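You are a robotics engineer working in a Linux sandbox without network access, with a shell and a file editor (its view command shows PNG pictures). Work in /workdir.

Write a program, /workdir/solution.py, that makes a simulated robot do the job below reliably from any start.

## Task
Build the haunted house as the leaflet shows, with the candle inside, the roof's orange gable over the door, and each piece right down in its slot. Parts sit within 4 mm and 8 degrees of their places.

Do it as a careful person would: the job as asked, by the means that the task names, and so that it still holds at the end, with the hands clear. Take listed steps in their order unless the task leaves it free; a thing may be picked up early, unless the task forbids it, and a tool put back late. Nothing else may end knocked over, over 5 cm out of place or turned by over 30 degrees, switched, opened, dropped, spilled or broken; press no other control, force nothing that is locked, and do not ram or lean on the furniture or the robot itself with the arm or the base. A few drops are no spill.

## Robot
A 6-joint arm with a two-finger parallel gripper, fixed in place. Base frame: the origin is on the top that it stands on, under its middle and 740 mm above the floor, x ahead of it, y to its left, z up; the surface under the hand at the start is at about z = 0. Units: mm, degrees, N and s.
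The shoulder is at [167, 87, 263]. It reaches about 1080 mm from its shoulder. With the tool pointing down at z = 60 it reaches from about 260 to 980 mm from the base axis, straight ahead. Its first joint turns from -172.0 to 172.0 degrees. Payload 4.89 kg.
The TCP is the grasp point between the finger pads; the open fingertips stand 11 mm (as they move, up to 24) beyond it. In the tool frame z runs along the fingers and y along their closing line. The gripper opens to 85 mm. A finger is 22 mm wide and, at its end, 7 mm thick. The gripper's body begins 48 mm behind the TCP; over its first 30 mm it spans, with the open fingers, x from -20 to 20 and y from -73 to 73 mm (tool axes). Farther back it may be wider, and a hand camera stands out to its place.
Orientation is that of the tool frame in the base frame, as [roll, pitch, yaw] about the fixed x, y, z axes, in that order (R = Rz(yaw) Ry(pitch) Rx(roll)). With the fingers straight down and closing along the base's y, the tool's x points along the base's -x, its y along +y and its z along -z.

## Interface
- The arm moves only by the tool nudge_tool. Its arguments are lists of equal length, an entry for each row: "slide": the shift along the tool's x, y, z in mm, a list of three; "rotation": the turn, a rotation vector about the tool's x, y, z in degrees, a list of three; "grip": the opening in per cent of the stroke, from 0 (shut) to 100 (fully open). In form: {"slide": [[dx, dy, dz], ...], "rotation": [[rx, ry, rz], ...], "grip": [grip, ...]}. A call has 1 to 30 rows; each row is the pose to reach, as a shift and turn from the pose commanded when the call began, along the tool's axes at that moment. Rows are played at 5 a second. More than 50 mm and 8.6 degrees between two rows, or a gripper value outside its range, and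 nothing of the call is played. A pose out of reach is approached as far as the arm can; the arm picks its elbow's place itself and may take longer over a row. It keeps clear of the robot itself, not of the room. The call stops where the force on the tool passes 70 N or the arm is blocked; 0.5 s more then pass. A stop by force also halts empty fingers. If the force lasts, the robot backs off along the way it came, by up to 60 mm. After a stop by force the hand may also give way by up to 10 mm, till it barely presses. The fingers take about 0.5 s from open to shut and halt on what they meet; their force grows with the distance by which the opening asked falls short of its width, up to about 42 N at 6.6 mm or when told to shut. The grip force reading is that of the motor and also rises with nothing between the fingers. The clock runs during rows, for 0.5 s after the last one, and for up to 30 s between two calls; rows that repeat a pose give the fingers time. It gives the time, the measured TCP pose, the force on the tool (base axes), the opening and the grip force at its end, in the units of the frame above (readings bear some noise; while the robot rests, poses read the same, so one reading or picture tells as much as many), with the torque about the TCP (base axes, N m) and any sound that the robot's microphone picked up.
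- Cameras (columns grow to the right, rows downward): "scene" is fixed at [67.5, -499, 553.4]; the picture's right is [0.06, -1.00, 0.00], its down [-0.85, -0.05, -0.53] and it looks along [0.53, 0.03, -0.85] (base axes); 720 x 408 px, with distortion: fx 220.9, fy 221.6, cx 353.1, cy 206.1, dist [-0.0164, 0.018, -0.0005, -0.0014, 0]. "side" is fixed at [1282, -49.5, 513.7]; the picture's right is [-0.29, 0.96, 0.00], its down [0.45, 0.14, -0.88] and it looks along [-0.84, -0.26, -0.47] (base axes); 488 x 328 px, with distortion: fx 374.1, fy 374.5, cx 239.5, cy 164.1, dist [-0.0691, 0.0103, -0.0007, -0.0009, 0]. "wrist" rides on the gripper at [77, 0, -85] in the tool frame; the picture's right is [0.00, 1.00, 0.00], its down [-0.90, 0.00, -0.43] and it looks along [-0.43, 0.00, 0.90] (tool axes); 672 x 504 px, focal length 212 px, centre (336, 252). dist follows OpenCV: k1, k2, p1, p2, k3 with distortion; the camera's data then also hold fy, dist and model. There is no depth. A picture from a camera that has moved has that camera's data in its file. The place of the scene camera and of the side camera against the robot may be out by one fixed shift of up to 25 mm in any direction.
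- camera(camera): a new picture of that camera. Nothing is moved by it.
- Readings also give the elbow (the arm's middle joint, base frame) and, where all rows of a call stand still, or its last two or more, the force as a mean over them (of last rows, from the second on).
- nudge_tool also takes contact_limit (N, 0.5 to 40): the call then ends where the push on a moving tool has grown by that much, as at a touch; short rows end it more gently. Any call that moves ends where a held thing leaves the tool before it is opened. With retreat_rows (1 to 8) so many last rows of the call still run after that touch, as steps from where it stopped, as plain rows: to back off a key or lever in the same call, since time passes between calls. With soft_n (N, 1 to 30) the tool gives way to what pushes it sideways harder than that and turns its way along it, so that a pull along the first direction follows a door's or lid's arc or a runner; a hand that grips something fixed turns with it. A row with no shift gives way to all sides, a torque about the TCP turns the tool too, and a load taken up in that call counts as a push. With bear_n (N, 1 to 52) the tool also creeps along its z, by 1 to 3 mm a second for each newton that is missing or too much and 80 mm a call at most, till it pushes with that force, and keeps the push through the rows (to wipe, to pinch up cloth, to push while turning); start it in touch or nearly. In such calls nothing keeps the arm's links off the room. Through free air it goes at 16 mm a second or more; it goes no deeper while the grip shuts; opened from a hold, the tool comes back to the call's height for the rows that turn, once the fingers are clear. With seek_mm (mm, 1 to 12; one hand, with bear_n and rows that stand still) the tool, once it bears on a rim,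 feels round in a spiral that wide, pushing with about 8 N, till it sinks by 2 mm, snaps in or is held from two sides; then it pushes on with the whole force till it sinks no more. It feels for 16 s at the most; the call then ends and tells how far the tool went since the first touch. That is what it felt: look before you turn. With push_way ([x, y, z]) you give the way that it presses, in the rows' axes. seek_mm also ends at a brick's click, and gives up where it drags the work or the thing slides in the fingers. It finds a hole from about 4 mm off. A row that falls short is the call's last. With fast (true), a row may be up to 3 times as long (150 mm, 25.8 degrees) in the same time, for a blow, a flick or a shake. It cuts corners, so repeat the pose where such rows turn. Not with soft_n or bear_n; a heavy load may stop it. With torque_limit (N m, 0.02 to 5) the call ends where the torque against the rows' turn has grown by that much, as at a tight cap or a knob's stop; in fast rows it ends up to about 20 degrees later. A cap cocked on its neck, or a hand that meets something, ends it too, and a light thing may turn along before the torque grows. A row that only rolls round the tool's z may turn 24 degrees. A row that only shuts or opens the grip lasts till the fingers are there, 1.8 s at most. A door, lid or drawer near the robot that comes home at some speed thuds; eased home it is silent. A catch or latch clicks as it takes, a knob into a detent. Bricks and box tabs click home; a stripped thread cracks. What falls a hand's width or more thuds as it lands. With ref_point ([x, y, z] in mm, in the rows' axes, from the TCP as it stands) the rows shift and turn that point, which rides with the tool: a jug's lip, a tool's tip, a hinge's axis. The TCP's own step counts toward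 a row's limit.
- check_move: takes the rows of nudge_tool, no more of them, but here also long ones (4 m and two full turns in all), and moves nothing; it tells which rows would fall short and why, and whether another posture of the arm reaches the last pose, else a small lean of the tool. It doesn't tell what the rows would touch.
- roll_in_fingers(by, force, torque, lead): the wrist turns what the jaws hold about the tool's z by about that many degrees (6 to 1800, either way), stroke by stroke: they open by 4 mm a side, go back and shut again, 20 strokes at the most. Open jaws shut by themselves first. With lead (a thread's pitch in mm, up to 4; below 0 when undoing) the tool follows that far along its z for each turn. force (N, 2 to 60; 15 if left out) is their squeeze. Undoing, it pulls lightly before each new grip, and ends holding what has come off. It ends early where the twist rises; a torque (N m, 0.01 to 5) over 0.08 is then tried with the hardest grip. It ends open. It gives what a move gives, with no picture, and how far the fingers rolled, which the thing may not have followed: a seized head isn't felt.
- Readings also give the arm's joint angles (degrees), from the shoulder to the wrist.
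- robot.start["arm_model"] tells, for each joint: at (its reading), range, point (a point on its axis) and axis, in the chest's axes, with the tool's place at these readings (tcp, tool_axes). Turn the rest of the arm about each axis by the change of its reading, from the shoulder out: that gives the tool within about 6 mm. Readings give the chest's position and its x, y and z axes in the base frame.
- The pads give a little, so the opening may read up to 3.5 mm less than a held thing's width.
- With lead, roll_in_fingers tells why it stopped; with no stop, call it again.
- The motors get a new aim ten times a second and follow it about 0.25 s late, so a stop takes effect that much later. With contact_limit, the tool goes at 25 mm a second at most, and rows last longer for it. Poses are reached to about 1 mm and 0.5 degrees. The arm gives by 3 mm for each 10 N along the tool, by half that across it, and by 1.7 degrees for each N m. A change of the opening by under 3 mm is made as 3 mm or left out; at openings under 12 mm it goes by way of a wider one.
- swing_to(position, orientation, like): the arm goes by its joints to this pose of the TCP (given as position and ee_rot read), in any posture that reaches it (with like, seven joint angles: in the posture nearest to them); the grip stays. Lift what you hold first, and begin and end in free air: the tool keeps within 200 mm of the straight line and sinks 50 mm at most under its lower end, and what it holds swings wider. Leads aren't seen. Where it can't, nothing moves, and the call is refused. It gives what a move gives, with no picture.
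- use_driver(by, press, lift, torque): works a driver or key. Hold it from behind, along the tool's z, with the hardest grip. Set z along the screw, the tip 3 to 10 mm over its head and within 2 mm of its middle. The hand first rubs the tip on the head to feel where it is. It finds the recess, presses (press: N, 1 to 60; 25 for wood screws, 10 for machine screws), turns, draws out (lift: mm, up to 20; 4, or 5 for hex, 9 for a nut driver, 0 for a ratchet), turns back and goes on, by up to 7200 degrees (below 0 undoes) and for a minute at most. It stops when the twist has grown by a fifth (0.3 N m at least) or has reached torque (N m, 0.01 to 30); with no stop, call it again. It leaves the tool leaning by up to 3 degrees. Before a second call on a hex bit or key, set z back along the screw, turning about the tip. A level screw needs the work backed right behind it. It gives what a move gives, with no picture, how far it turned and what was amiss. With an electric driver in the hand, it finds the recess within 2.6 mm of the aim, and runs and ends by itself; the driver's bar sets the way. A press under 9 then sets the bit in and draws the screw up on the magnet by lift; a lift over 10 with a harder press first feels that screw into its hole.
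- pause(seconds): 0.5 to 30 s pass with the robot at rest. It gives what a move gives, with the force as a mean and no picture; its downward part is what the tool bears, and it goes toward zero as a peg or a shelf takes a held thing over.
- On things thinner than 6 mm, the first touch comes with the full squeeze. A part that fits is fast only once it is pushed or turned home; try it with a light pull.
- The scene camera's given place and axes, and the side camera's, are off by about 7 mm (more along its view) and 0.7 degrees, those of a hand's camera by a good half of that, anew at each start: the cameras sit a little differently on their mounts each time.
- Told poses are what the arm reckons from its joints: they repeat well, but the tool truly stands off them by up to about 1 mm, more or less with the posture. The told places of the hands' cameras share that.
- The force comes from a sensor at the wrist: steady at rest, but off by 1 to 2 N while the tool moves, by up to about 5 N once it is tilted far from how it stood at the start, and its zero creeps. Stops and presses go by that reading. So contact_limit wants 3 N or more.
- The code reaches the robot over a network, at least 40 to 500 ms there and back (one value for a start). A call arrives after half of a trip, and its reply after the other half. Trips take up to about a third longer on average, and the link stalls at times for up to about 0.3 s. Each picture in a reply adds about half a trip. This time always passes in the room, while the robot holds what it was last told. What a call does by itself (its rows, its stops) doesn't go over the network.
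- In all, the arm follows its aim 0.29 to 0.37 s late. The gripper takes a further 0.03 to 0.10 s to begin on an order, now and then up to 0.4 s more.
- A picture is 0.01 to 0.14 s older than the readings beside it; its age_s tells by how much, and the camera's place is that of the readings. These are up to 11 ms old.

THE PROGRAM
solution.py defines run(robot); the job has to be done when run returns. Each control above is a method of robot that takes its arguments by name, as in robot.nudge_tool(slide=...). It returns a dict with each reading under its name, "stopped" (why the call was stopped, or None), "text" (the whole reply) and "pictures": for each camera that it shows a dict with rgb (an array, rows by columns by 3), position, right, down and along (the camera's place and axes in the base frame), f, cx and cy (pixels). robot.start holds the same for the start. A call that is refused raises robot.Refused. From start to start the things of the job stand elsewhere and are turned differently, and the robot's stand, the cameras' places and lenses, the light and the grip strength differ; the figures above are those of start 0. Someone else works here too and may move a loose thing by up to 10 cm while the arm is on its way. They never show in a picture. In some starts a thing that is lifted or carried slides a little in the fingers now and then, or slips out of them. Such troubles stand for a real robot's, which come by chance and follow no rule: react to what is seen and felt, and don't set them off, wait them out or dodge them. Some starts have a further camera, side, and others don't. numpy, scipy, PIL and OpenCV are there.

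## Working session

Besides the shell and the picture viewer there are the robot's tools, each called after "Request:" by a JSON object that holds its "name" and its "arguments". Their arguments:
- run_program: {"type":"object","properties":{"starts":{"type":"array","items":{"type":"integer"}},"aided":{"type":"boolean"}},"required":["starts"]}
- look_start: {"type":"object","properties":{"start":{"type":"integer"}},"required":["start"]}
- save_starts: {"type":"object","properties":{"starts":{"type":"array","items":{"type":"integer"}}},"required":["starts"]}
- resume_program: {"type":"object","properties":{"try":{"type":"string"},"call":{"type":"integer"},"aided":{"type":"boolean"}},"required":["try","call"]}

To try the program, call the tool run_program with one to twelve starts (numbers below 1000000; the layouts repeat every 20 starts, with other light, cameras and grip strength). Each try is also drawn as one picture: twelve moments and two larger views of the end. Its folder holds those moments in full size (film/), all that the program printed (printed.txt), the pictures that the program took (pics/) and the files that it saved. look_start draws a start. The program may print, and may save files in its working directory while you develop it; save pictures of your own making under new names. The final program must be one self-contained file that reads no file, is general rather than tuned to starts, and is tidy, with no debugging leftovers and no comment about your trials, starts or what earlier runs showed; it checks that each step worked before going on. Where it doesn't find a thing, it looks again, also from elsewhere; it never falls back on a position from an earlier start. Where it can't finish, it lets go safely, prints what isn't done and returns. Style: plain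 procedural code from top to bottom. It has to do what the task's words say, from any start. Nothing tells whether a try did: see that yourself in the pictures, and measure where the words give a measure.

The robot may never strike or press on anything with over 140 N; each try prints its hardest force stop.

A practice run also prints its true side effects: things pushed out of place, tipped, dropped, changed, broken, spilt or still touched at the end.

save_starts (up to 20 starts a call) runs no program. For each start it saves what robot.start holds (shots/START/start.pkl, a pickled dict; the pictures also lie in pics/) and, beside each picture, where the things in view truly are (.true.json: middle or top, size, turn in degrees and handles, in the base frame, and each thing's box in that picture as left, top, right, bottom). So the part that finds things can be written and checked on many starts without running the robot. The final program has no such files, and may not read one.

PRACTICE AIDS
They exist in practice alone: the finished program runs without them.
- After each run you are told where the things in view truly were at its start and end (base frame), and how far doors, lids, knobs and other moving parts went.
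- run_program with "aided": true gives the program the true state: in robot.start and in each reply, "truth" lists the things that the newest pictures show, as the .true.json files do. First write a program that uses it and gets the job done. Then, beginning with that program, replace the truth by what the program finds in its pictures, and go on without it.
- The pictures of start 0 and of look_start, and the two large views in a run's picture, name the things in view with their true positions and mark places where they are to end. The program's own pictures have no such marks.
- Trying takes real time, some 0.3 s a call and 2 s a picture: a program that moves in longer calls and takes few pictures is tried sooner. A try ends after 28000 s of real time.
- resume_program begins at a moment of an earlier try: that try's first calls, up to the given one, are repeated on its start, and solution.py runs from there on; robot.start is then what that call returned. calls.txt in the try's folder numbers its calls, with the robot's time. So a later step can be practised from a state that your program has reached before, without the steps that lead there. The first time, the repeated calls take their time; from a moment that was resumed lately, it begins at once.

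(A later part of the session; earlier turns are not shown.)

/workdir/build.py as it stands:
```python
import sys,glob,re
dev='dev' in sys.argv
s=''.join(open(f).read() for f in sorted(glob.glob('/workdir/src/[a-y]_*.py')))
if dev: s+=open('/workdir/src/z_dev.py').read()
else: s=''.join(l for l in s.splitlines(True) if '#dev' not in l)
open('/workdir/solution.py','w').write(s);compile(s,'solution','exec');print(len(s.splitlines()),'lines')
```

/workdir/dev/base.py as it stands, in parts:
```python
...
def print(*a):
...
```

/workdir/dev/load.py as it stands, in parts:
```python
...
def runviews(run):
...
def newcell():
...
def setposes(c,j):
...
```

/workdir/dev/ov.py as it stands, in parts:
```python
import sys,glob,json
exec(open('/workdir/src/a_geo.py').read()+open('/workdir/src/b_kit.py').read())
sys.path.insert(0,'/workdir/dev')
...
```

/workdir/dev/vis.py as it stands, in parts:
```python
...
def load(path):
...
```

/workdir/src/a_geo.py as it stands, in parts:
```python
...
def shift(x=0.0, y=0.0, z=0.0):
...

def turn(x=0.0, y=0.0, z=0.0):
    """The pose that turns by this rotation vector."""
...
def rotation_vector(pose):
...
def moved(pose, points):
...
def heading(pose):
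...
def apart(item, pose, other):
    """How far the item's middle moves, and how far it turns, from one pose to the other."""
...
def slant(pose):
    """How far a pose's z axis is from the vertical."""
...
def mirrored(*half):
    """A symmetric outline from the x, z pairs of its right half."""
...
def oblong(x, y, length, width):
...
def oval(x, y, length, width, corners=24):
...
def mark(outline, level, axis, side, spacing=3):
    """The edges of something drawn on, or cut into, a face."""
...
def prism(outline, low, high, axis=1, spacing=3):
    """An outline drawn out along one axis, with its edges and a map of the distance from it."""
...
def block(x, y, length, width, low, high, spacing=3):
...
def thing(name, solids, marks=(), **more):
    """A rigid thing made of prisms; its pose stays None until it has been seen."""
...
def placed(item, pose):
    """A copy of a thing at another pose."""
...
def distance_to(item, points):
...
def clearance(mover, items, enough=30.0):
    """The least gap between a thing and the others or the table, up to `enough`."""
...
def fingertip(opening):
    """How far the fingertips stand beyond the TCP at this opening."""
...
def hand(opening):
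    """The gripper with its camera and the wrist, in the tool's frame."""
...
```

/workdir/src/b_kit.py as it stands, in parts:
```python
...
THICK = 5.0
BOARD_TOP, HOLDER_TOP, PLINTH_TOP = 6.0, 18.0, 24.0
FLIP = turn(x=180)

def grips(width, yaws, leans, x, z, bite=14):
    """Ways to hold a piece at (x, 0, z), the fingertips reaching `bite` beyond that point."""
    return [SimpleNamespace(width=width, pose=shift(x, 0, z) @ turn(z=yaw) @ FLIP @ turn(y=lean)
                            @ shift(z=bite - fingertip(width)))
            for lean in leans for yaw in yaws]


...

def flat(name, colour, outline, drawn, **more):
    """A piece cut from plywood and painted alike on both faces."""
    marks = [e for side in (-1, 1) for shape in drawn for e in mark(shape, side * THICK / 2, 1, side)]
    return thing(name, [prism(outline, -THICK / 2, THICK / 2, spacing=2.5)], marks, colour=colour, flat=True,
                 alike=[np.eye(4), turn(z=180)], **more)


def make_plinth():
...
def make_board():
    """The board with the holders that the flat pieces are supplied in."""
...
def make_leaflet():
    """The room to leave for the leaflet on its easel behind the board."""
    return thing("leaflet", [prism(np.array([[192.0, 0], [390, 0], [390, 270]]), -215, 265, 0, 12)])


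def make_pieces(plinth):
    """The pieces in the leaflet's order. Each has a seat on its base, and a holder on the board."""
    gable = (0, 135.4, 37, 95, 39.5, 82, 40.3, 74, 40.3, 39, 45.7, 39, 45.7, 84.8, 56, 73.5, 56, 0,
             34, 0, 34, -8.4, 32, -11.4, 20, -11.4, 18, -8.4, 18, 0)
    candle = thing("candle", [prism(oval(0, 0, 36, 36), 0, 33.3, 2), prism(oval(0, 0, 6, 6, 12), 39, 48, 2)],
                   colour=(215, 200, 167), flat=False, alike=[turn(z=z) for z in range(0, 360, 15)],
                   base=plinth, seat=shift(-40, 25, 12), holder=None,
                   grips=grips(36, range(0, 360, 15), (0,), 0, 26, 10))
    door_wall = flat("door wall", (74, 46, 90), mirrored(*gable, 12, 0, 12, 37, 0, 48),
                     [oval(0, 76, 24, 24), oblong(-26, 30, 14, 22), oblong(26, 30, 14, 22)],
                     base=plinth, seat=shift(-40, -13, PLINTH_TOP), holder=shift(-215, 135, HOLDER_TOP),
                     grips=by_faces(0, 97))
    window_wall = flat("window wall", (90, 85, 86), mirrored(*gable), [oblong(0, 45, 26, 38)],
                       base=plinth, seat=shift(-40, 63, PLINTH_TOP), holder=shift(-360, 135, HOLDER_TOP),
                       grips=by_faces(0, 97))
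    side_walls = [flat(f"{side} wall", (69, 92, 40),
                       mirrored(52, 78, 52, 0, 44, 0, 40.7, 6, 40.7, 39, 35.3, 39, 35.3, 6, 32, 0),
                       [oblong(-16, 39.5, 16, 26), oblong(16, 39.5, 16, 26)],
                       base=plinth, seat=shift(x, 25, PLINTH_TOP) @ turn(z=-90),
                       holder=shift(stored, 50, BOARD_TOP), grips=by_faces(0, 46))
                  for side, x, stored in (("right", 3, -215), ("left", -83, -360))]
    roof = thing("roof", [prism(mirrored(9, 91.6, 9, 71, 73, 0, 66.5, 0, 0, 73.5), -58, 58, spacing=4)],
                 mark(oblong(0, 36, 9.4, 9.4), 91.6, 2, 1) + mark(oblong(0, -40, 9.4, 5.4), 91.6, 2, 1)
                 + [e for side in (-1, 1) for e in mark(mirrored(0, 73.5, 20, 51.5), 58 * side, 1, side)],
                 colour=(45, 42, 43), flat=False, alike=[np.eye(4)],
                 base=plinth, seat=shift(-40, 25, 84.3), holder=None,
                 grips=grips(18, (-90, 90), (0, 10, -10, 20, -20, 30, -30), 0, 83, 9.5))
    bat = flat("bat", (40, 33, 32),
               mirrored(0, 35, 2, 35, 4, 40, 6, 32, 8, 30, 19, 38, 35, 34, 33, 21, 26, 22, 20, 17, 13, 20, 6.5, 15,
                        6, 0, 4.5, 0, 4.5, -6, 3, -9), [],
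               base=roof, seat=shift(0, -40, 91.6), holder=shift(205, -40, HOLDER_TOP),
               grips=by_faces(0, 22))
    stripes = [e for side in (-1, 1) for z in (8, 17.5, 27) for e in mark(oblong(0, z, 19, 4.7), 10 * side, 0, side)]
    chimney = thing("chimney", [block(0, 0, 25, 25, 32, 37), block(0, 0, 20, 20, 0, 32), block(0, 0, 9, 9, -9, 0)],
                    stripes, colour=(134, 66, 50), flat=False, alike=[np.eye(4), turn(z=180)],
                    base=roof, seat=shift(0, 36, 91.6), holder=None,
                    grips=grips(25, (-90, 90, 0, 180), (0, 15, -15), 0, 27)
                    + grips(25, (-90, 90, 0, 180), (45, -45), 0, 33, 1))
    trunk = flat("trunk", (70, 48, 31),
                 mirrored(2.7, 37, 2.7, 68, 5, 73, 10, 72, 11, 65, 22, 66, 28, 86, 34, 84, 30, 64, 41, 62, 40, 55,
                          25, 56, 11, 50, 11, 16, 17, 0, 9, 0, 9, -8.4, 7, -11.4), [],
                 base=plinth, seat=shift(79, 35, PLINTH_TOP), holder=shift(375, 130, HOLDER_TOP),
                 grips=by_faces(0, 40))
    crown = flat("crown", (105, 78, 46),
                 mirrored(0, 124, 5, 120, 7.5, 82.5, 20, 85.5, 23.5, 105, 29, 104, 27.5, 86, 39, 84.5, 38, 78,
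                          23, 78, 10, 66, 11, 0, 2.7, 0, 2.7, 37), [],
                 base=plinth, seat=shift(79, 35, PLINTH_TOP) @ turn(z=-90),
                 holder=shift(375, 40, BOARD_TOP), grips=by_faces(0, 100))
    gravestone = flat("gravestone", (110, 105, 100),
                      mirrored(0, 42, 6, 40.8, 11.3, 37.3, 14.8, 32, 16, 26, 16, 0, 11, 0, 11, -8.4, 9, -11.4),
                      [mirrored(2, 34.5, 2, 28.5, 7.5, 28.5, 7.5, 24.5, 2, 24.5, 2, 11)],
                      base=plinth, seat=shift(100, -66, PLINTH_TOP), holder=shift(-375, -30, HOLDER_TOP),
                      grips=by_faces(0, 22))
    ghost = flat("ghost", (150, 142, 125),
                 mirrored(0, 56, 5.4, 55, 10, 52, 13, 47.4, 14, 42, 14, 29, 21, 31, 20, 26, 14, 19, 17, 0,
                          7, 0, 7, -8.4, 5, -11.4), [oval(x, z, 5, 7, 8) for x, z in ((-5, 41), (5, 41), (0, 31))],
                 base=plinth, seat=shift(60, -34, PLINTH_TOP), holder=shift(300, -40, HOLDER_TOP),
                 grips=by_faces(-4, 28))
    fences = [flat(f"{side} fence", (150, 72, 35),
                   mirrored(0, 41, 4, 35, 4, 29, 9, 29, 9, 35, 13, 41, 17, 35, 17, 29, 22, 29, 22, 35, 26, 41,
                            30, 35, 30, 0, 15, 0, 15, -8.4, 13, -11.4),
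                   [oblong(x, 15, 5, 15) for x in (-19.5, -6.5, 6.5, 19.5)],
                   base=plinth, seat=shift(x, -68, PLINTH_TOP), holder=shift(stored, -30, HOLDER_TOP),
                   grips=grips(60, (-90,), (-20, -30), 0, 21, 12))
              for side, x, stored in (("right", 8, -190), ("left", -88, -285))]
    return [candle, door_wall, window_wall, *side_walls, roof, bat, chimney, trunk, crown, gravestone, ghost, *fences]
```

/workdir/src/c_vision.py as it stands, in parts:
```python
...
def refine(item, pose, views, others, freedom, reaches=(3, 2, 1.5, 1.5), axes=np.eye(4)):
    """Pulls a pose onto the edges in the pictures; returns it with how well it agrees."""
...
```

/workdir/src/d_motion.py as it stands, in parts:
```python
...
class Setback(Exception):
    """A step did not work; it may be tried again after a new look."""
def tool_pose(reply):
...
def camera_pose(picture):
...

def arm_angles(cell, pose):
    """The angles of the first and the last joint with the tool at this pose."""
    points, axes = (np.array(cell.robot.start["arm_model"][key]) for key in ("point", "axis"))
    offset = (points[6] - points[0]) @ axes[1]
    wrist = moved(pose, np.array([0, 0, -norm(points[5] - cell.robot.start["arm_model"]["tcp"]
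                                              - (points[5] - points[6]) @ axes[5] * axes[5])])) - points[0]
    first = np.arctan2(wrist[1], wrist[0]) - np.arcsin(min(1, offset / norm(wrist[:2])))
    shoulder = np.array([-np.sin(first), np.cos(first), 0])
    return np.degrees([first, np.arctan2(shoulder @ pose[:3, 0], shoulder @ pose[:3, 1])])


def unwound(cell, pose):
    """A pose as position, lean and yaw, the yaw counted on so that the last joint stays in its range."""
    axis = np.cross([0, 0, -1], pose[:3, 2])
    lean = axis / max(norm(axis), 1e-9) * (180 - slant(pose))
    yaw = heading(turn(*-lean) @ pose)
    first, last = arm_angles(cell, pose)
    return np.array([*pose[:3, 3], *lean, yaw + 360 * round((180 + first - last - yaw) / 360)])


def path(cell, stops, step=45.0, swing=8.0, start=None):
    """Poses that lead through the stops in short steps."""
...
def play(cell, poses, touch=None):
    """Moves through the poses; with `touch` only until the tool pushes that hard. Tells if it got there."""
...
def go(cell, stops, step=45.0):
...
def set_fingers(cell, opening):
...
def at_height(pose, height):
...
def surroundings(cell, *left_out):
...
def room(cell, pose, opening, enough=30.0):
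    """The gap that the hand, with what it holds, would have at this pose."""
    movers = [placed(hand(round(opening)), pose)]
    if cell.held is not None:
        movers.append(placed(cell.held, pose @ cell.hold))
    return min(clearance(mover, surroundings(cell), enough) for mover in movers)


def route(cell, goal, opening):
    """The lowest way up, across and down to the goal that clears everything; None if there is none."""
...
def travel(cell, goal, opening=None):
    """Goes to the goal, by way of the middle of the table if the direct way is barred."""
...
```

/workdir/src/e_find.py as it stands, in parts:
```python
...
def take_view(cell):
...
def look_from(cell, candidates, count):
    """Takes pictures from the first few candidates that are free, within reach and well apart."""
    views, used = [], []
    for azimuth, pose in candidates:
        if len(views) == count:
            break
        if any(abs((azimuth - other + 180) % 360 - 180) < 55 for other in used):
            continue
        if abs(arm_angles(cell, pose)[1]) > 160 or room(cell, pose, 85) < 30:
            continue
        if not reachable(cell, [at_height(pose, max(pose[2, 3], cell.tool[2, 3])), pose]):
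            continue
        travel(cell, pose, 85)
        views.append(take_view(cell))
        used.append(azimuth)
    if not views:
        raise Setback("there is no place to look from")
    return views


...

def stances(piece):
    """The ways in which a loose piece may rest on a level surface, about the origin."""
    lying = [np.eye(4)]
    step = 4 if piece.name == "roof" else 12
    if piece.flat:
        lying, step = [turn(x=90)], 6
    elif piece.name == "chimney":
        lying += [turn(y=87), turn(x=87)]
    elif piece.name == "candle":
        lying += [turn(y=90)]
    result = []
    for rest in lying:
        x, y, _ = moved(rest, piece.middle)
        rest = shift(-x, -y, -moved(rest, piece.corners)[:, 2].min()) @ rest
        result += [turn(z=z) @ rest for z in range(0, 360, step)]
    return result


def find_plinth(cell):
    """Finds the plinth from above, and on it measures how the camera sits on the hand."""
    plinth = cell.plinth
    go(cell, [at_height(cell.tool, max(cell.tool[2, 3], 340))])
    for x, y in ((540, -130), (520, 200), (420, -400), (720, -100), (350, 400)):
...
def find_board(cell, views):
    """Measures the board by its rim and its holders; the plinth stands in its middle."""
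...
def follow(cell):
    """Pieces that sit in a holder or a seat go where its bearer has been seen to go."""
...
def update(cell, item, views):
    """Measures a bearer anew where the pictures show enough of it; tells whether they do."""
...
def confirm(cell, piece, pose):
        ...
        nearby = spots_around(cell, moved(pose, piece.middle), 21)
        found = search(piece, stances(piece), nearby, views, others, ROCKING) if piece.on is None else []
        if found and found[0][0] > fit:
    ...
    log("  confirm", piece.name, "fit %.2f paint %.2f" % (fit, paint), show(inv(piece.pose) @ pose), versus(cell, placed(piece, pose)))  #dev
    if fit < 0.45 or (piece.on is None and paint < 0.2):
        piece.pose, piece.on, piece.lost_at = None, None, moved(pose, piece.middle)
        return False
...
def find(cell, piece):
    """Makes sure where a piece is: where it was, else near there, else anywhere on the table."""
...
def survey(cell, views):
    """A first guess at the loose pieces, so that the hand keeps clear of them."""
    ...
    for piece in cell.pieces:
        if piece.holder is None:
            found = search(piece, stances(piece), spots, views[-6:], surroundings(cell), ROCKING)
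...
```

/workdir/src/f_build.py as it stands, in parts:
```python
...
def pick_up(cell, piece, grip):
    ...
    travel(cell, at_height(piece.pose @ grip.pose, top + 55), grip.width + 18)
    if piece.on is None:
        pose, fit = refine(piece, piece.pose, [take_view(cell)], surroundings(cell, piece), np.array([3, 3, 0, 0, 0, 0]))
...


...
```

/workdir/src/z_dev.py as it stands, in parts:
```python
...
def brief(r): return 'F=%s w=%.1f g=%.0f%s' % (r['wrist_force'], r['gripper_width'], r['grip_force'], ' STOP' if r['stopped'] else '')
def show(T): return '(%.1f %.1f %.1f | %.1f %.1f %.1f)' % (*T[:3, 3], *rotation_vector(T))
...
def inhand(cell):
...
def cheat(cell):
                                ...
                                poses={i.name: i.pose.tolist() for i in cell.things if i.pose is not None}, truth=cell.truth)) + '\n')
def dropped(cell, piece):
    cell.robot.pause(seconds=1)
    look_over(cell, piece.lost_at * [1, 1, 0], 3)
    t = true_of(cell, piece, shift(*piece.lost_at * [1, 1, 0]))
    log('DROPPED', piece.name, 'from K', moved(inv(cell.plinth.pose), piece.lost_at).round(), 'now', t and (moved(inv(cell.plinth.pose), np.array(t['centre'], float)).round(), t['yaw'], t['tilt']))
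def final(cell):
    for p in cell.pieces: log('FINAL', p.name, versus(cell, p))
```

View /workdir/pics/a.png

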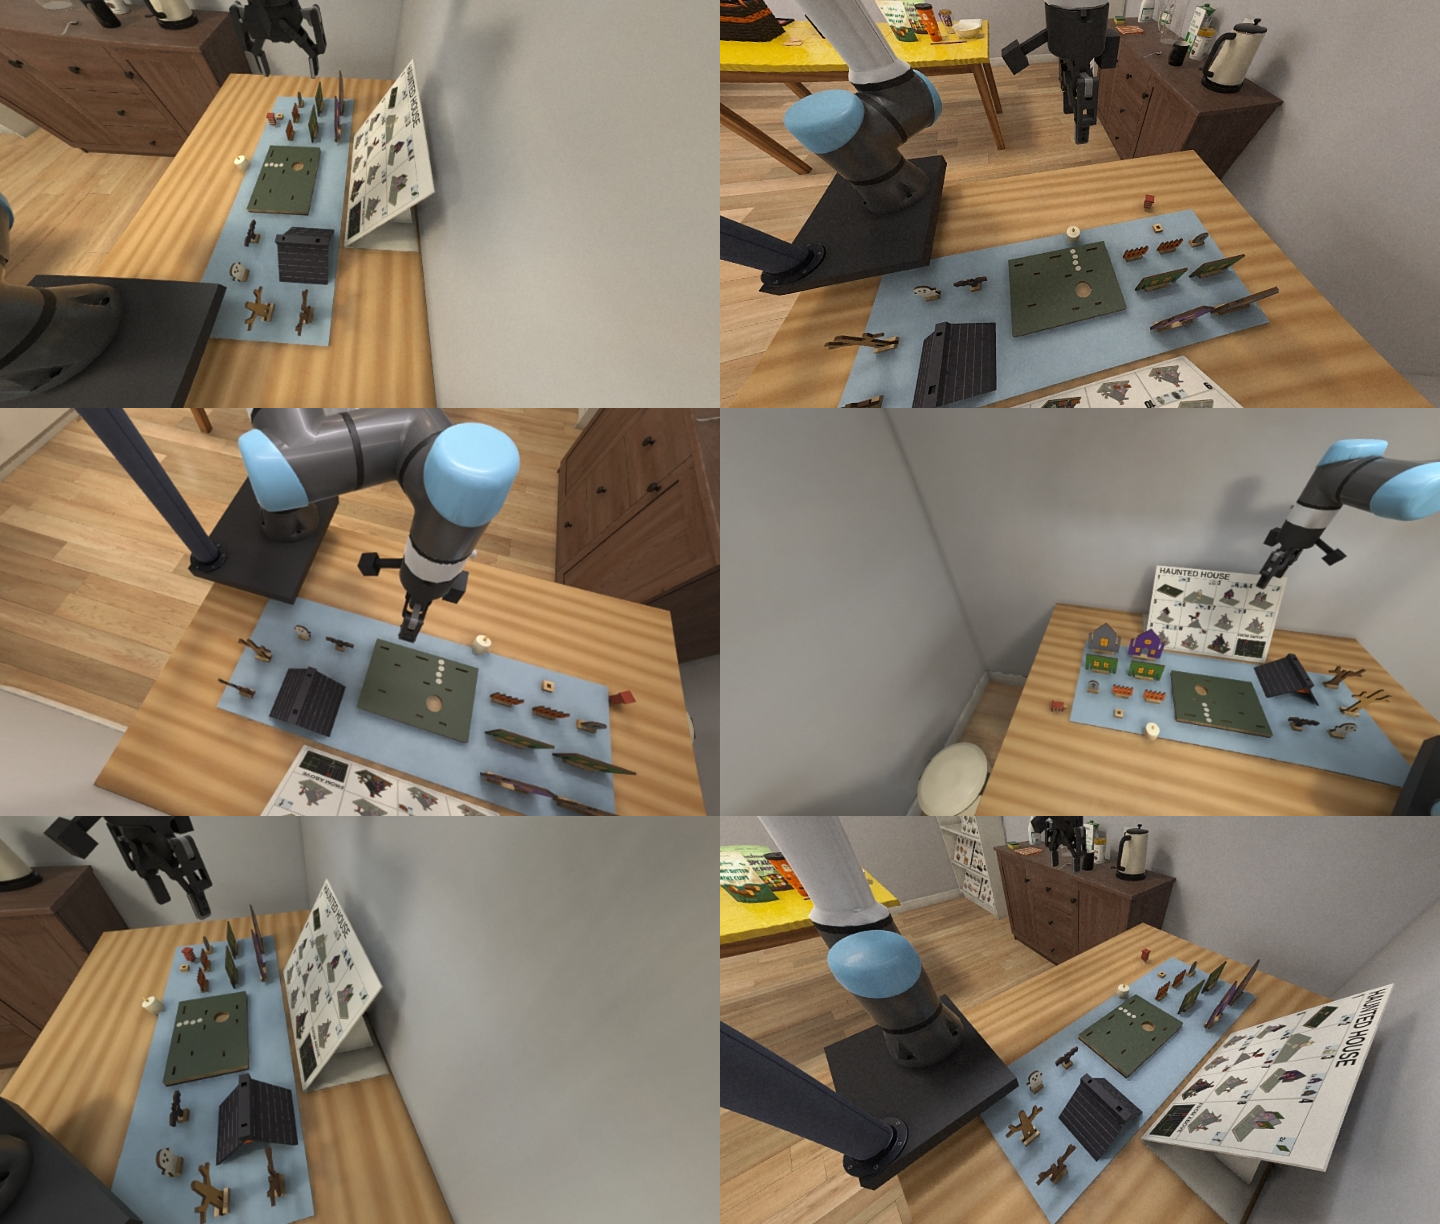

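```bash
cd /workdir && cp -r src dev/src_v1 && python - <<'E'
s=open('src/b_kit.py').read()
a=s.index('def grips(');b=s.index('def flat(')
s=s[:a]+'''def grips(width, frame, leans, bite, cost=0, yaws=(0, 180)):
    """Ways to pinch along a frame's y axis, the fingertips reaching `bite` beyond its origin."""
    return [SimpleNamespace(width=width, cost=cost, sink=0,
                            pose=frame @ turn(z=yaw) @ FLIP @ turn(y=lean) @ shift(z=bite - fingertip(width)))
            for lean in leans for yaw in yaws]


def by_faces(*points):
    """Grips on both faces of a flat piece, from all round; the first point is the preferred one."""
    return [grip for i, (x, z) in enumerate(points)
            for grip in grips(THICK, shift(x, 0, z), range(0, 360, 15 if i else 10), 14, 25 * bool(i))]


def by_edges(width, z, spin=0, cost=40):
    """Grips across a flat piece. The shallow ones take it off a surface, with a corner of each pad."""
    frame = shift(z=z) @ turn(y=spin) @ turn(z=90)
    ways = grips(width, frame, range(0, 360, 15), 11, cost)
    for face, lean, yaw in product((90, -90), (0, 30, -30, 45, -45, 57, -57), (0, 180)):
        pose = (frame @ turn(y=face) @ shift(z=-THICK / 2) @ turn(z=yaw) @ FLIP @ turn(y=lean)
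                @ shift(11 * np.sign(lean), 0, -fingertip(width)))
        ways.append(SimpleNamespace(width=width, cost=cost + 30, sink=4, pose=pose))
    return ways


'''+s[b:]
s=s.replace('''    return thing(name, [prism(outline, -THICK / 2, THICK / 2, spacing=2.5)], marks, colour=colour, flat=True,
                 alike=[np.eye(4), turn(z=180)], **more)''','''    return thing(name, [prism(outline, -THICK / 2, THICK / 2, spacing=2.5)], marks, colour=colour, flat=True,
                 alike=[np.eye(4), turn(z=180)], rests=[turn(x=90), turn(x=-90)], **more)''')
a=s.index('def make_pieces(')
s=s[:a]+'''def make_pieces(plinth):
    """The pieces in the leaflet's order. Each has a seat on its base, and holders that it fits, its own first."""
    gable = (0, 135.4, 37, 95, 39.5, 82, 40.3, 74, 40.3, 39, 45.7, 39, 45.7, 84.8, 56, 73.5, 56, 0,
             34, 0, 34, -8.4, 32, -11.4, 20, -11.4, 18, -8.4, 18, 0)
    gable_grips = by_faces((0, 97), (0, 62), (-28, 22), (28, 22)) + by_edges(76, 93) + by_edges(76, 99)
    gable_holders = [shift(-215, 135, HOLDER_TOP), shift(-360, 135, HOLDER_TOP)]
    rails = [shift(-215, 50, BOARD_TOP), shift(-360, 50, BOARD_TOP)]
    candle = thing("candle", [prism(oval(0, 0, 36, 36), 0, 33.3, 2), prism(oval(0, 0, 6, 6, 12), 39, 48, 2)],
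                   colour=(215, 200, 167), flat=False, alike=[turn(z=z) for z in range(0, 360, 15)],
                   rests=[np.eye(4), turn(y=90)], base=plinth, seat=shift(-40, 25, 12), holders=[],
                   grips=grips(36, shift(z=26), (0,), 10, 0, range(0, 360, 15))
                   + grips(36, shift(z=17), (-135, -90, -45, 45, 90, 135), 8, 20, range(0, 360, 15)))
    door_wall = flat("door wall", (74, 46, 90), mirrored(*gable, 12, 0, 12, 37, 0, 48),
                     [oval(0, 76, 24, 24), oblong(-26, 30, 14, 22), oblong(26, 30, 14, 22)],
                     base=plinth, seat=shift(-40, -13, PLINTH_TOP), holders=gable_holders, grips=gable_grips)
    window_wall = flat("window wall", (90, 85, 86), mirrored(*gable), [oblong(0, 45, 26, 38)],
                       base=plinth, seat=shift(-40, 63, PLINTH_TOP), holders=gable_holders[::-1], grips=gable_grips)
    side_walls = [flat(f"{side} wall", (69, 92, 40),
                       mirrored(52, 78, 52, 0, 44, 0, 40.7, 6, 40.7, 39, 35.3, 39, 35.3, 6, 32, 0),
                       [oblong(-16, 39.5, 16, 26), oblong(16, 39.5, 16, 26)],
                       base=plinth, seat=shift(x, 25, PLINTH_TOP) @ turn(z=-90),
                       holders=[rail @ stood for rail in rails[::order]
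                                for stood in (np.eye(4), shift(-39, 0, 52) @ turn(y=90), shift(39, 0, 52) @ turn(y=-90))],
                       grips=by_faces((0, 46), (-20, 50), (20, 50), (0, 28)) + by_edges(78, 39, 90))
                  for side, x, order in (("right", 3, 1), ("left", -83, -1))]
    panels = [shift(48 * side, y, 24) @ turn(y=48 * side) @ turn(x=90) for side in (-1, 1) for y in (-32, 0, 32)]
    roof = thing("roof", [prism(mirrored(9, 91.6, 9, 71, 73, 0, 66.5, 0, 0, 73.5), -58, 58, spacing=4)],
                 mark(oblong(0, 36, 9.4, 9.4), 91.6, 2, 1) + mark(oblong(0, -40, 9.4, 5.4), 91.6, 2, 1)
                 + [e for side in (-1, 1) for e in mark(mirrored(0, 73.5, 20, 51.5), 58 * side, 1, side)],
                 colour=(45, 42, 43), flat=False, alike=[np.eye(4)],
                 rests=[np.eye(4), turn(x=90), turn(x=-90), turn(y=125), turn(y=-125)],
                 base=plinth, seat=shift(-40, 25, 84.3), holders=[],
                 grips=grips(18, shift(z=83) @ turn(z=90), range(-30, 31, 10), 9.5)
                 + [grip for y in (-35, 35) for grip in grips(18, shift(0, y, 83) @ turn(z=90), range(-90, 91, 15), 2, 40)]
                 + [grip for panel in panels for grip in grips(THICK, panel, range(0, 360, 15), 10, 40)])
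    bat = flat("bat", (40, 33, 32),
               mirrored(0, 35, 2, 35, 4, 40, 6, 32, 8, 30, 19, 38, 35, 34, 33, 21, 26, 22, 20, 17, 13, 20, 6.5, 15,
                        6, 0, 4.5, 0, 4.5, -6, 3, -9), [oval(x, 26.5, 4.4, 4.4, 8) for x in (-2.6, 2.6)],
               base=roof, seat=shift(0, -40, 91.6), holders=[shift(205, -40, HOLDER_TOP)],
               grips=by_faces((0, 22), (-18, 27), (18, 27)) + by_edges(69, 28) + by_edges(12, 5))
    stripes = [e for side in (-1, 1) for z in (8, 17.5, 27) for e in mark(oblong(0, z, 19, 4.7), 10 * side, 0, side)]
    chimney = thing("chimney", [block(0, 0, 25, 25, 32, 37), block(0, 0, 20, 20, 0, 32), block(0, 0, 9, 9, -9, 0)],
                    stripes, colour=(134, 66, 50), flat=False, alike=[np.eye(4), turn(z=180)],
                    rests=[np.eye(4), FLIP] + [turn(y=85.5) @ turn(z=z) for z in range(0, 360, 90)],
                    base=roof, seat=shift(0, 36, 91.6), holders=[shift(-290, -95, HOLDER_TOP) @ turn(z=z) for z in (0, 90)],
                    grips=grips(25, shift(z=27), (0, 15, -15), 14, 0, range(0, 360, 90))
                    + grips(25, shift(z=33), range(0, 360, 15), 3, 30, range(0, 360, 90))
                    + grips(20, shift(z=15), (90, -90), 7, 30, range(0, 360, 90)))
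    trunk = flat("trunk", (70, 48, 31),
                 mirrored(2.7, 37, 2.7, 68, 5, 73, 10, 72, 11, 65, 22, 66, 28, 86, 34, 84, 30, 64, 41, 62, 40, 55,
                          25, 56, 11, 50, 11, 16, 17, 0, 9, 0, 9, -8.4, 7, -11.4), [],
                 base=plinth, seat=shift(79, 35, PLINTH_TOP), holders=[shift(375, 130, HOLDER_TOP)],
                 grips=by_faces((0, 40), (0, 14), (-22, 61), (22, 61)) + by_edges(22, 32))
    crown = flat("crown", (105, 78, 46),
                 mirrored(0, 124, 5, 120, 7.5, 82.5, 20, 85.5, 23.5, 105, 29, 104, 27.5, 86, 39, 84.5, 38, 78,
                          23, 78, 10, 66, 11, 0, 2.7, 0, 2.7, 37), [],
                 base=plinth, seat=shift(79, 35, PLINTH_TOP) @ turn(z=-90),
                 holders=[shift(375, 40, BOARD_TOP), *rails],
                 grips=by_faces((0, 100), (0, 72), (0, 45), (0, 18)) + by_edges(20.5, 52) + by_edges(21, 30))
    gravestone = flat("gravestone", (110, 105, 100),
                      mirrored(0, 42, 6, 40.8, 11.3, 37.3, 14.8, 32, 16, 26, 16, 0, 11, 0, 11, -8.4, 9, -11.4),
                      [mirrored(2, 34.5, 2, 28.5, 7.5, 28.5, 7.5, 24.5, 2, 24.5, 2, 11)],
                      base=plinth, seat=shift(100, -66, PLINTH_TOP), holders=[shift(-375, -30, HOLDER_TOP)],
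                      grips=by_faces((0, 22), (0, 30), (0, 5)) + by_edges(32, 22) + by_edges(32, 12))
    ghost = flat("ghost", (150, 142, 125),
                 mirrored(0, 56, 5.4, 55, 10, 52, 13, 47.4, 14, 42, 14, 29, 21, 31, 20, 26, 14, 19, 17, 0,
                          7, 0, 7, -8.4, 5, -11.4), [oval(x, z, 5, 7, 8) for x, z in ((-5, 41), (5, 41), (0, 31))],
                 base=plinth, seat=shift(60, -34, PLINTH_TOP), holders=[shift(300, -40, HOLDER_TOP), *trunk.holders],
                 grips=by_faces((-4, 28), (4, 28), (0, 40), (0, 10)) + by_edges(28, 41) + by_edges(41, 28))
    fence_holders = [shift(-190, -30, HOLDER_TOP), shift(-285, -30, HOLDER_TOP)]
    fences = [flat(f"{side} fence", (150, 72, 35),
                   mirrored(0, 41, 4, 35, 4, 29, 9, 29, 9, 35, 13, 41, 17, 35, 17, 29, 22, 29, 22, 35, 26, 41,
                            30, 35, 30, 0, 15, 0, 15, -8.4, 13, -11.4),
                   [oblong(x, 15, 5, 15) for x in (-19.5, -6.5, 6.5, 19.5)],
                   base=plinth, seat=shift(x, -68, PLINTH_TOP), holders=fence_holders[::order],
                   grips=by_faces((0, 21), (-16, 21), (16, 21)) + by_edges(60, 22, cost=0))
              for side, x, order in (("right", 8, 1), ("left", -88, -1))]
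    return [candle, door_wall, window_wall, *side_walls, roof, bat, chimney, trunk, crown, gravestone, ghost, *fences]
'''
s=s.replace('''    """The room to leave for the leaflet on its easel behind the board."""
    return thing("leaflet", [prism(np.array([[192.0, 0], [390, 0], [390, 270]]), -215, 265, 0, 12)])''','''    """The room to leave for the leaflet on its easel behind the board, and for the wall behind that."""
    return thing("leaflet", [prism(np.array([[192.0, 0], [390, 0], [390, 270]]), -215, 265, 0, 12),
                             prism(oblong(440, 350, 100, 700), -800, 800, 0, 200)])''')
open('src/b_kit.py','w').write(s)

s=open('src/d_motion.py').read()
a=s.index('def arm_angles');b=s.index('def unwound')
s=s[:a]+'''def measure_arm(start):
    """The lengths of the arm's links."""
    model = start["arm_model"]
    points, axes = np.array(model["point"]), np.array(model["axis"])
    planar = points - np.outer(points @ axes[1], axes[1])
    wrist = points[5] + (points[6] - points[5]) @ axes[5] * axes[5]
    return SimpleNamespace(shoulder=points[0] + start["chest position"], offset=(wrist - points[0]) @ axes[1],
                           upper=norm(planar[3] - planar[1]), fore=norm(planar[4] - planar[3]),
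                           link=norm(wrist - points[5]), hand=norm(wrist - model["tcp"]))


def posture(cell, pose):
    """With the tool at this pose: the first and last joint's angles, the arm's stretch and its wrist joints."""
    arm = cell.arm
    wrist = pose[:3, 3] - arm.hand * pose[:3, 2]
    x, y, _ = wrist - arm.shoulder
    first = np.arctan2(y, x) - np.arcsin(min(1, arm.offset / np.hypot(x, y)))
    across = np.array([-np.sin(first), np.cos(first), 0])
    last = np.arctan2(across @ pose[:3, 0], across @ pose[:3, 1])
    knuckle = wrist - arm.link * (pose[:3, 1] * np.sin(last) - pose[:3, 0] * np.cos(last))
    joints = np.array([wrist, knuckle, knuckle - arm.offset * across])
    return SimpleNamespace(first=np.degrees(first), last=np.degrees(last), across=across, joints=joints,
                           stretch=norm(joints[2] - arm.shoulder) / (arm.upper + arm.fore))


def within_range(cell, pose):
    """A quick test of whether the arm can have the tool at this pose."""
    if slant(pose) < 108:
        return False
    joints = posture(cell, pose)
    return abs(joints.last) < 165 and 0.2 < joints.stretch < 0.99


def arm_room(cell, pose):
    """The gap round the wrist joints and the forearm."""
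    arm, joints = cell.arm, posture(cell, pose)
    way = joints.joints[2] - arm.shoulder
    bend = np.arccos(np.clip((arm.upper ** 2 + way @ way - arm.fore ** 2) / (2 * arm.upper * norm(way)), -1, 1))
    elbow = arm.shoulder + moved(turn(*-np.degrees(bend) * joints.across), way) * arm.upper / norm(way)
    chain = [*joints.joints, elbow]
    points = np.vstack([np.linspace(start, end, 8) for start, end in zip(chain, chain[1:])])
    return min(points[:, 2].min(), *(distance_to(item, points).min() for item in surroundings(cell)), 1000) - 62


'''+s[b:]
s=s.replace('''    first, last = arm_angles(cell, pose)
    return np.array([*pose[:3, 3], *lean, yaw + 360 * round((180 + first - last - yaw) / 360)])''','''    joints = posture(cell, pose)
    return np.array([*pose[:3, 3], *lean, yaw + 360 * round((180 + joints.first - joints.last - yaw) / 360)])''')
s=s.replace('''    return min(clearance(mover, surroundings(cell), enough) for mover in movers)''','''    return min(arm_room(cell, pose) + 10, *(clearance(mover, surroundings(cell), enough) for mover in movers))''')
s=s.replace('"""The gap that the hand, with what it holds, would have at this pose."""','"""The gap that the arm, with what it holds, would have at this pose."""')
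open('src/d_motion.py','w').write(s)

s=open('src/e_find.py').read()
s=s.replace("if abs(arm_angles(cell, pose)[1]) > 160 or room(cell, pose, 85) < 30:","if not within_range(cell, pose) or room(cell, pose, 85) < 30:")
a=s.index('def stances');b=s.index('def find_plinth')
s=s[:a]+'''def grounded(piece, attitude):
    """The piece in this attitude, resting on the table with its middle over the origin."""
    x, y, _ = moved(attitude, piece.middle)
    return shift(-x, -y, -moved(attitude, piece.corners)[:, 2].min()) @ attitude


def stances(piece, rests, step):
    return [turn(z=z) @ grounded(piece, rest) for rest in rests for z in range(0, 360, step)]


def usual_stances(piece):
    """The ways in which a loose piece may rest on a level surface, leaving out those that look alike."""
    rests = piece.rests[:{"roof": 1, "chimney": 4, "candle": 2}.get(piece.name, 1)]
    return stances(piece, rests, 4 if piece.name == "roof" else 6 if piece.flat else 12)


'''+s[b:]
s=s.replace("stances(piece), ","usual_stances(piece), ").replace("if piece.holder is None:","if piece.on is None:")
open('src/e_find.py','w').write(s)

open('src/f_build.py','w').write('''

# ---------------------------------------------------------------- planning a move

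SPREAD = 13         # how much wider than a piece the fingers open
STANDOFF = 75       # how far along its axis the hand comes in and draws back


def free_spot(cell, piece):
    """The place on the table in front of the board that is farthest from other things."""
    spots = [cell.board.pose @ shift(x, -230) for x in (-20, -120, -220, 60)]
    return max(spots, key=lambda spot: min(150, *(distance_to(item, spot[None, :3, 3] + [0, 0, 20])[0]
                                                  for item in surroundings(cell, piece, cell.board, cell.plinth))))


def places_for(cell, piece):
    """Where a piece can be set down: in its seat, in an empty holder, or on the table."""
    others = surroundings(cell, piece, cell.board)
    twins = piece.alike if piece.holders else []
    slots = [(piece.base, piece.seat @ twin) for twin in piece.alike]
    slots += [(cell.board, holder @ twin) for holder in piece.holders for twin in twins
              if all(clearance(placed(piece, cell.board.pose @ shift(z=z) @ holder), others, 4) >= 4 for z in (0, 40))]
    places = [SimpleNamespace(on=on, pose=on[0].pose @ on[1], cost=0 if on[0] is piece.base else 150) for on in slots]
    rests = [rest for rest in piece.rests if piece.name != "chimney" or slant(rest) > 1]
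    spot = free_spot(cell, piece)
    return places + [SimpleNamespace(on=None, pose=spot @ stance, cost=220) for stance in stances(piece, rests, 45)]


def awkwardness(cell, pose, grip):
    """A cost for leaning the hand, for a sloping jaw line and for winding the wrist."""
    tool = pose @ grip.pose
    if not within_range(cell, tool):
        return np.inf
    lean = 180 - slant(tool)
    return grip.cost / 2 + lean + lean ** 2 / 80 + 60 * abs(tool[2, 1]) + 0.15 * abs(posture(cell, tool).last)


def way_out(cell, piece, tool):
    """The direction that frees a piece: straight up or, from under something, back along the hand."""
    back = -tool[:3, 2]
    for way in (np.array([0, 0, 1.0]), back, back * [1, 1, 0.25] / norm(back * [1, 1, 0.25])):
        if piece.on is not None or all(clearance(placed(piece, shift(*way * length) @ piece.pose),
                                                 surroundings(cell, piece), 3) > -2 for length in (10, 25, 45, 70)):
            return way
    return None


def grip_room(cell, piece, pose, grip):
    """The least gap round the hand as it comes in, shuts on a piece at this pose, and lifts it."""
    tool, others = shift(z=grip.sink) @ pose @ grip.pose, surroundings(cell, piece)
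    shut, wide = hand(round(grip.width)), hand(round(min(grip.width + SPREAD, 85)))
    way = way_out(cell, piece, tool) if pose is piece.pose else np.array([0, 0, 1.0])
    if way is None:
        return 0.0
    least = arm_room(cell, tool) / 2
    hands = [placed(shut, shift(*way * rise) @ tool) for rise in (0, 20, 50)]
    hands += [placed(wide, shift(z=rise) @ tool @ shift(z=-back))
              for back, rise in ((0, 0), (10, 0), (25, 0), (45, 0), (STANDOFF, 0), (STANDOFF, 40))]
    for body in hands:
        if least > 0:
            least = min(least, clearance(body, others, 8))
    for back in (0, 15, 35):
        if least > 0:
            body = placed(wide, shift(z=500) @ grip.pose @ shift(z=-back))
            least = min(least, clearance(body, [placed(piece, shift(z=500))], 8) + 2)
    return least


def hindrance(cell, piece, pose, grip):
    """A cost for a tight fit round the hand; infinite if it has no room or the arm cannot get there."""
    gap, tool = grip_room(cell, piece, pose, grip), pose @ grip.pose
    back = tool @ shift(z=-STANDOFF)
    if gap < 1.2 or not reachable(cell, [at_height(back, max(250, back[2, 3])), back, shift(z=-4) @ tool,
                                         shift(z=60) @ tool]):
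        return np.inf
    return 8 * max(6 - gap, 0) ** 2


def cheapest_moves(costs, places, goals):
    """The cheapest chain of (place, grip, next place) from the last place to one of the first `goals`."""
    value = np.array([0 if i < goals else np.inf for i in range(len(places))])
    extra = np.array([place.cost for place in places])
    for _ in range(4):
        onward = costs + (value + extra)[:, None]
        value = np.minimum(value, (costs + onward.min(axis=0)).min(axis=1))
    onward, here, moves = costs + (value + extra)[:, None], len(places) - 1, []
    while here >= goals and np.isfinite(value[here]):
        grip = (costs[here] + onward.min(axis=0)).argmin()
        moves.append((here, grip, onward[:, grip].argmin()))
        here = moves[-1][2]
    return moves


def next_move(cell, piece):
    """The grip to take, and where to set the piece down, on the best way to its seat."""
    places = places_for(cell, piece) + [SimpleNamespace(on=piece.on, pose=piece.pose, cost=1000)]
    costs = np.array([[awkwardness(cell, place.pose, grip) for grip in piece.grips] for place in places])
    np.add.at(costs[-1], piece.failed, 80)
    tested = set()
    while moves := cheapest_moves(costs, places, len(piece.alike)):
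        untested = [(place, grip) for start, grip, end in moves for place in (start, end) if (place, grip) not in tested]
        if not untested:
            log("  plan", piece.name, "tested", len(tested), [(int(a), int(g), int(b), "seat" if b < len(piece.alike) else "holder" if places[b].on else "table", "w%d" % piece.grips[g].width, "lean %.0f %.0f" % tuple(180 - slant(places[i].pose @ piece.grips[g].pose) for i in (a, b)), "room %.1f %.1f" % tuple(grip_room(cell, piece, places[i].pose, piece.grips[g]) for i in (a, b))) for a, g, b in moves])  #dev
            return moves[0][1], places[moves[0][2]]
        place, grip = untested[0]
        tested.add((place, grip))
        costs[place, grip] += hindrance(cell, piece, places[place].pose, piece.grips[grip])
    raise Setback(f"no grip reaches the {piece.name}")


# ---------------------------------------------------------------- handling the pieces

def pick_up(cell, piece, grip):
    tool = piece.pose @ grip.pose
    way = way_out(cell, piece, tool)
    travel(cell, tool @ shift(z=-STANDOFF), grip.width + SPREAD)
    if piece.on is None:
        pose, fit = refine(piece, piece.pose, [take_view(cell)], surroundings(cell, piece), np.array([3, 3, 0, 0, 0, 0]))
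        log("  hover", piece.name, round(fit, 2), show(inv(piece.pose) @ pose))  #dev
        if fit < 0.3 or apart(piece, pose, piece.pose)[0] > 3:
            raise Setback(f"the {piece.name} is no longer where it was")
    if not play(cell, path(cell, [tool], 5), touch=6) and norm((inv(tool) @ cell.measured)[:3, 3]) > 2:
        log("  met", brief(cell.reply), "off", show(inv(tool) @ cell.measured))  #dev
        raise Setback(f"the fingers met something near the {piece.name}")
    set_fingers(cell, 0)
    log("  shut", brief(cell.reply), "off", show(inv(tool) @ cell.measured))  #dev
    if abs(cell.width - grip.width) > 2.5:
        raise Setback(f"the fingers did not get the {piece.name}")
    slip = inv(cell.measured) @ tool
    cell.held, cell.hold = piece, shift(slip[0, 3], 0, slip[2, 3]) @ turn(y=rotation_vector(slip)[1]) @ inv(grip.pose)
    piece.on = None
    go(cell, [shift(*way * (16 if way[2] == 1 else 70)) @ cell.tool], 5)
    take_view(cell); log("  lifted", inhand(cell))  #dev


def put_down(cell, piece, place):
    """Lowers the held piece into a place by feel, and lets go once it is right down."""
    rise = next(z for z in range(25, 400, 5)
                if clearance(placed(piece, shift(z=z) @ place.pose), surroundings(cell), 12) >= 12)
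    inject(cell, piece, shift(z=rise) @ place.pose @ inv(cell.hold))  #dev
    travel(cell, shift(z=rise) @ place.pose @ inv(cell.hold))
    view = take_view(cell)
    log("  over seat", inhand(cell))  #dev
    cheat(cell)  #dev
    if place.on is not None:
        if not update(cell, place.on[0], [view]):
            log("  bearer not confirmed")  #dev
        place.pose = place.on[0].pose @ place.on[1]
    for x, y in ((0, 0), (1.5, 0), (-1.5, 0), (0, 1.5), (0, -1.5), (3, 0), (-3, 0)):
        tool = shift(*moved(turn(z=heading(cell.board.pose)), np.array([x, y, 0]))) @ place.pose @ inv(cell.hold)
        go(cell, [shift(z=rise - 6) @ tool], 10)
        play(cell, path(cell, [shift(z=-5) @ tool], 3), touch=5)
        gap = cell.measured[2, 3] - tool[2, 3]
        log("  gap %.1f" % gap, (x, y), show(inv(tool) @ cell.measured), brief(cell.reply))  #dev
        if gap < (2 if place.on else 8):
            break
        go(cell, [shift(z=rise) @ tool], 10)
    else:
        raise Setback(f"the {piece.name} would not go down into its place")
    cell.held, piece.on, piece.pose = None, place.on, place.pose
    follow(cell)
    set_fingers(cell, cell.width + SPREAD)
    go(cell, [cell.tool @ shift(z=-STANDOFF)], 15)


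def recover(cell):
    """After a setback: sets down what is still held, opens the fingers and draws the hand back."""
    if cell.held is not None:
        raise RuntimeError("still holding")
    set_fingers(cell, max(cell.width + SPREAD, cell.opening))
    if room(cell, cell.tool, cell.width) < 15:
        play(cell, path(cell, [cell.tool @ shift(z=-STANDOFF)], 15))


def fit_piece(cell, piece):
    """Brings one piece into its seat and sees it there; returns whether that came about."""
    for _ in range(12):
        try:
            find(cell, piece)
            if piece.on is not None and piece.on[0] is piece.base:
                return True
            grip, place = next_move(cell, piece)
            piece.failed.append(grip)
            pick_up(cell, piece, piece.grips[grip])
            piece.failed.clear()
            put_down(cell, piece, place)
        except Setback as setback:
            print(f"Setback: {setback}.")
            log("SETBACK", setback)  #dev
            recover(cell)
            if "slipped" in str(setback): dropped(cell, piece)  #dev
            if "not found" in str(setback) or "no grip" in str(setback): return False  #dev
    return False


def run(robot):
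    plinth = make_plinth()
    tool = tool_pose(robot.start)
    cell = SimpleNamespace(robot=robot, arm=measure_arm(robot.start), tool=tool, measured=tool, rest=tool,
                           opening=85, width=85, held=None, hold=None, mount=np.eye(4),
                           camera=inv(tool) @ camera_pose(robot.start["pictures"]["wrist"]),
                           plinth=plinth, board=make_board(), leaflet=make_leaflet(), pieces=make_pieces(plinth))
    cell.things = [cell.board, cell.leaflet, plinth, *cell.pieces]
    for piece in cell.pieces:
        piece.on, piece.lost_at, piece.failed = (cell.board, piece.holders[0]) if piece.flat else None, None, []
    survey(cell, find_board(cell, find_plinth(cell)))
    for piece in cell.pieces:
        log(piece.name.upper())  #dev
        if not fit_piece(cell, piece):
            print(f"Not done: the {piece.name}.")
            if DROPS: piece.on = None; continue  #dev
            return
    travel(cell, cell.rest)
    take_view(cell); final(cell)  #dev
    print("The house is built.")
''')
s=open('src/e_find.py').read()
s=s.replace("    if fit < 0.45 or (piece.on is None and paint < 0.2):\n","    if fit < 0.36 or (piece.on is None and (fit < 0.45 or paint < 0.2)):\n")
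open('src/e_find.py','w').write(s)
s=open('src/z_dev.py').read()
a=s.index('def dropped');b=s.index('def final')
s=s[:a]+'''def dropped(cell, piece):
    r = cell.robot.pause(seconds=1)
    log('DROPPED', piece.name, 'from K', moved(inv(cell.plinth.pose), piece.lost_at).round())
DROPS = []
def inject(cell, piece, goal):
    if piece.name not in DROPS: return
    DROPS.remove(piece.name); DROPS.append('-')
    stops = route(cell, goal, cell.width)
    if stops is None: return
    poses = path(cell, stops[:2]); k = np.random.default_rng().integers(1, len(poses) + 1)
    play(cell, poses[:k])
    cell.held = None; piece.pose, piece.lost_at, piece.on = None, moved(cell.measured @ cell.hold, piece.middle), None
    set_fingers(cell, cell.width + 13)
    raise Setback(f'the {piece.name} slipped out of the fingers (practice)')
'''+s[b:]
open('src/z_dev.py','w').write(s)
E
python build.py dev
cat > dev/t9.py <<'E'
exec(open('/workdir/dev/load.py').read())
import pickle
def log(*a): print(*a)
def reachable(cell,stops): return True
st=pickle.load(open('shots/0/start.pkl','rb'))
c=newcell();c.arm=measure_arm(st);print(c.arm);j=posture(c,tool_pose(st));print(j)
R=runviews('016_start20');setposes(c,R[10].j)
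for p in c.pieces: p.on,p.failed=((c.board,p.holders[0]) if p.flat else None),[]
print(arm_room(c,tool_pose(st)))
for p in c.pieces:
    t=time.time();g,pl=next_move(c,p);print('   ',len(p.grips),round(time.time()-t,1))
    p.on=(p.base,p.seat);follow(c)
E
python dev/t9.py
```

```text
1227 lines
namespace(shoulder=array([ 60. ,   0. , 263.1]), offset=np.float64(133.96826999999993), upper=np.float64(425.0400472531278), fore=np.float64(391.9815548894486), link=np.float64(99.93369806812954), hand=np.float64(242.08006156321727))
namespace(first=np.float64(-51.102493353468276), last=np.float64(-51.10249335346826), across=array([0.77827048, 0.62792919, 0.        ]), joints=array([[ 502.1       , -334.6       ,  569.08006156],
       [ 439.34871391, -256.82455334,  569.08006156],
       [ 335.08516478, -340.94714061,  569.08006156]]), stretch=np.float64(0.6540341018555956))
240.78751639066257
  plan candle tested 422 [(40, 15, 6, 'seat', 'w36', 'lean 14 0', 'room 8.0 4.0')]
    168 11.9
  plan door wall tested 2 [(20, 0, 0, 'seat', 'w5', 'lean 0 0', 'room 8.0 8.0')]
    368 0.3
  plan window wall tested 2 [(22, 0, 0, 'seat', 'w5', 'lean 0 0', 'room 8.0 8.0')]
    368 0.3
  plan right wall tested 2 [(24, 0, 0, 'seat', 'w5', 'lean 0 0', 'room 8.0 8.0')]
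    292 0.3
  plan left wall tested 2 [(30, 0, 0, 'seat', 'w5', 'lean 0 0', 'room 8.0 8.0')]
    292 0.3
  plan roof tested 2 [(41, 7, 0, 'seat', 'w18', 'lean 0 0', 'room 8.0 8.0')]
    354 0.4
  plan bat tested 2 [(20, 0, 0, 'seat', 'w5', 'lean 0 0', 'room 8.0 8.0')]
    320 0.2
  plan chimney tested 2 [(46, 2, 1, 'seat', 'w25', 'lean 1 0', 'room 8.0 8.0')]
    116 0.3
  plan trunk tested 2 [(20, 1, 1, 'seat', 'w5', 'lean 0 0', 'room 8.0 8.0')]
    292 0.2
  plan crown tested 2 [(24, 1, 1, 'seat', 'w5', 'lean 0 0', 'room 8.0 8.0')]
    368 0.3
  plan gravestone tested 2 [(20, 0, 0, 'seat', 'w5', 'lean 0 0', 'room 8.0 6.2')]
    320 0.2
  plan ghost tested 58 [(22, 277, 1, 'seat', 'w28', 'lean 33 33', 'room 8.0 6.2')]
    368 1.1
  plan right fence tested 18 [(20, 169, 1, 'seat', 'w60', 'lean 0 0', 'room 7.4 4.6')]
    244 0.6
  plan left fence tested 18 [(22, 169, 1, 'seat', 'w60', 'lean 0 0', 'room 8.0 4.6')]
    244 0.5
```

```bash
cd /workdir && python - <<'E'
s=open('src/b_kit.py').read()
s=s.replace("alike=[turn(z=z) for z in range(0, 360, 15)]","alike=[turn(z=z) for z in range(0, 360, 90)]").replace("grips(36, shift(z=26), (0,), 10, 0,","grips(36, shift(z=26), (0,), 8.5, 0,")
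open('src/b_kit.py','w').write(s)
s=open('src/f_build.py').read()
s=s.replace("return 8 * max(6 - gap, 0) ** 2","return 15 * max(5.5 - gap, 0) ** 2")
s=s.replace("""    twins = piece.alike if piece.holders else []
    slots = [(piece.base, piece.seat @ twin) for twin in piece.alike]
    slots += [(cell.board, holder @ twin) for holder in piece.holders for twin in twins
              if all(clearance(placed(piece, cell.board.pose @ shift(z=z) @ holder), others, 4) >= 4 for z in (0, 40))]
    places = [SimpleNamespace(on=on, pose=on[0].pose @ on[1], cost=0 if on[0] is piece.base else 150) for on in slots]
""","""    slots = [(piece.base, piece.seat @ twin, 60 * piece.flat * i) for i, twin in enumerate(piece.alike)]
    slots += [(cell.board, holder @ twin, 150) for holder in piece.holders for twin in piece.alike
              if all(clearance(placed(piece, cell.board.pose @ shift(z=z) @ holder), others, 4) >= 4 for z in (0, 40))]
    places = [SimpleNamespace(on=(bearer, seat), pose=bearer.pose @ seat, cost=cost) for bearer, seat, cost in slots]
""")
open('src/f_build.py','w').write(s)
E
python dev/t9.py | grep plan; python build.py dev
```

```text
  plan candle tested 2 [(20, 15, 1, 'seat', 'w36', 'lean 14 0', 'room 8.0 5.5')]
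  plan door wall tested 2 [(20, 0, 0, 'seat', 'w5', 'lean 0 0', 'room 8.0 8.0')]
  plan window wall tested 2 [(22, 0, 0, 'seat', 'w5', 'lean 0 0', 'room 8.0 8.0')]
  plan right wall tested 2 [(24, 0, 0, 'seat', 'w5', 'lean 0 0', 'room 8.0 8.0')]
  plan left wall tested 2 [(30, 0, 0, 'seat', 'w5', 'lean 0 0', 'room 8.0 8.0')]
  plan roof tested 2 [(41, 7, 0, 'seat', 'w18', 'lean 0 0', 'room 8.0 8.0')]
  plan bat tested 2 [(20, 0, 0, 'seat', 'w5', 'lean 0 0', 'room 8.0 8.0')]
  plan chimney tested 2 [(46, 2, 1, 'seat', 'w25', 'lean 1 0', 'room 8.0 8.0')]
  plan trunk tested 2 [(20, 0, 0, 'seat', 'w5', 'lean 0 0', 'room 8.0 8.0')]
  plan crown tested 2 [(24, 0, 0, 'seat', 'w5', 'lean 0 0', 'room 8.0 8.0')]
  plan gravestone tested 2 [(20, 0, 0, 'seat', 'w5', 'lean 0 0', 'room 8.0 6.2')]
  plan ghost tested 76 [(22, 277, 1, 'seat', 'w28', 'lean 33 33', 'room 8.0 6.2')]
  plan right fence tested 16 [(20, 168, 0, 'seat', 'w60', 'lean 0 0', 'room 7.4 4.6')]
  plan left fence tested 16 [(22, 168, 0, 'seat', 'w60', 'lean 0 0', 'room 8.0 4.6')]
1226 lines
```

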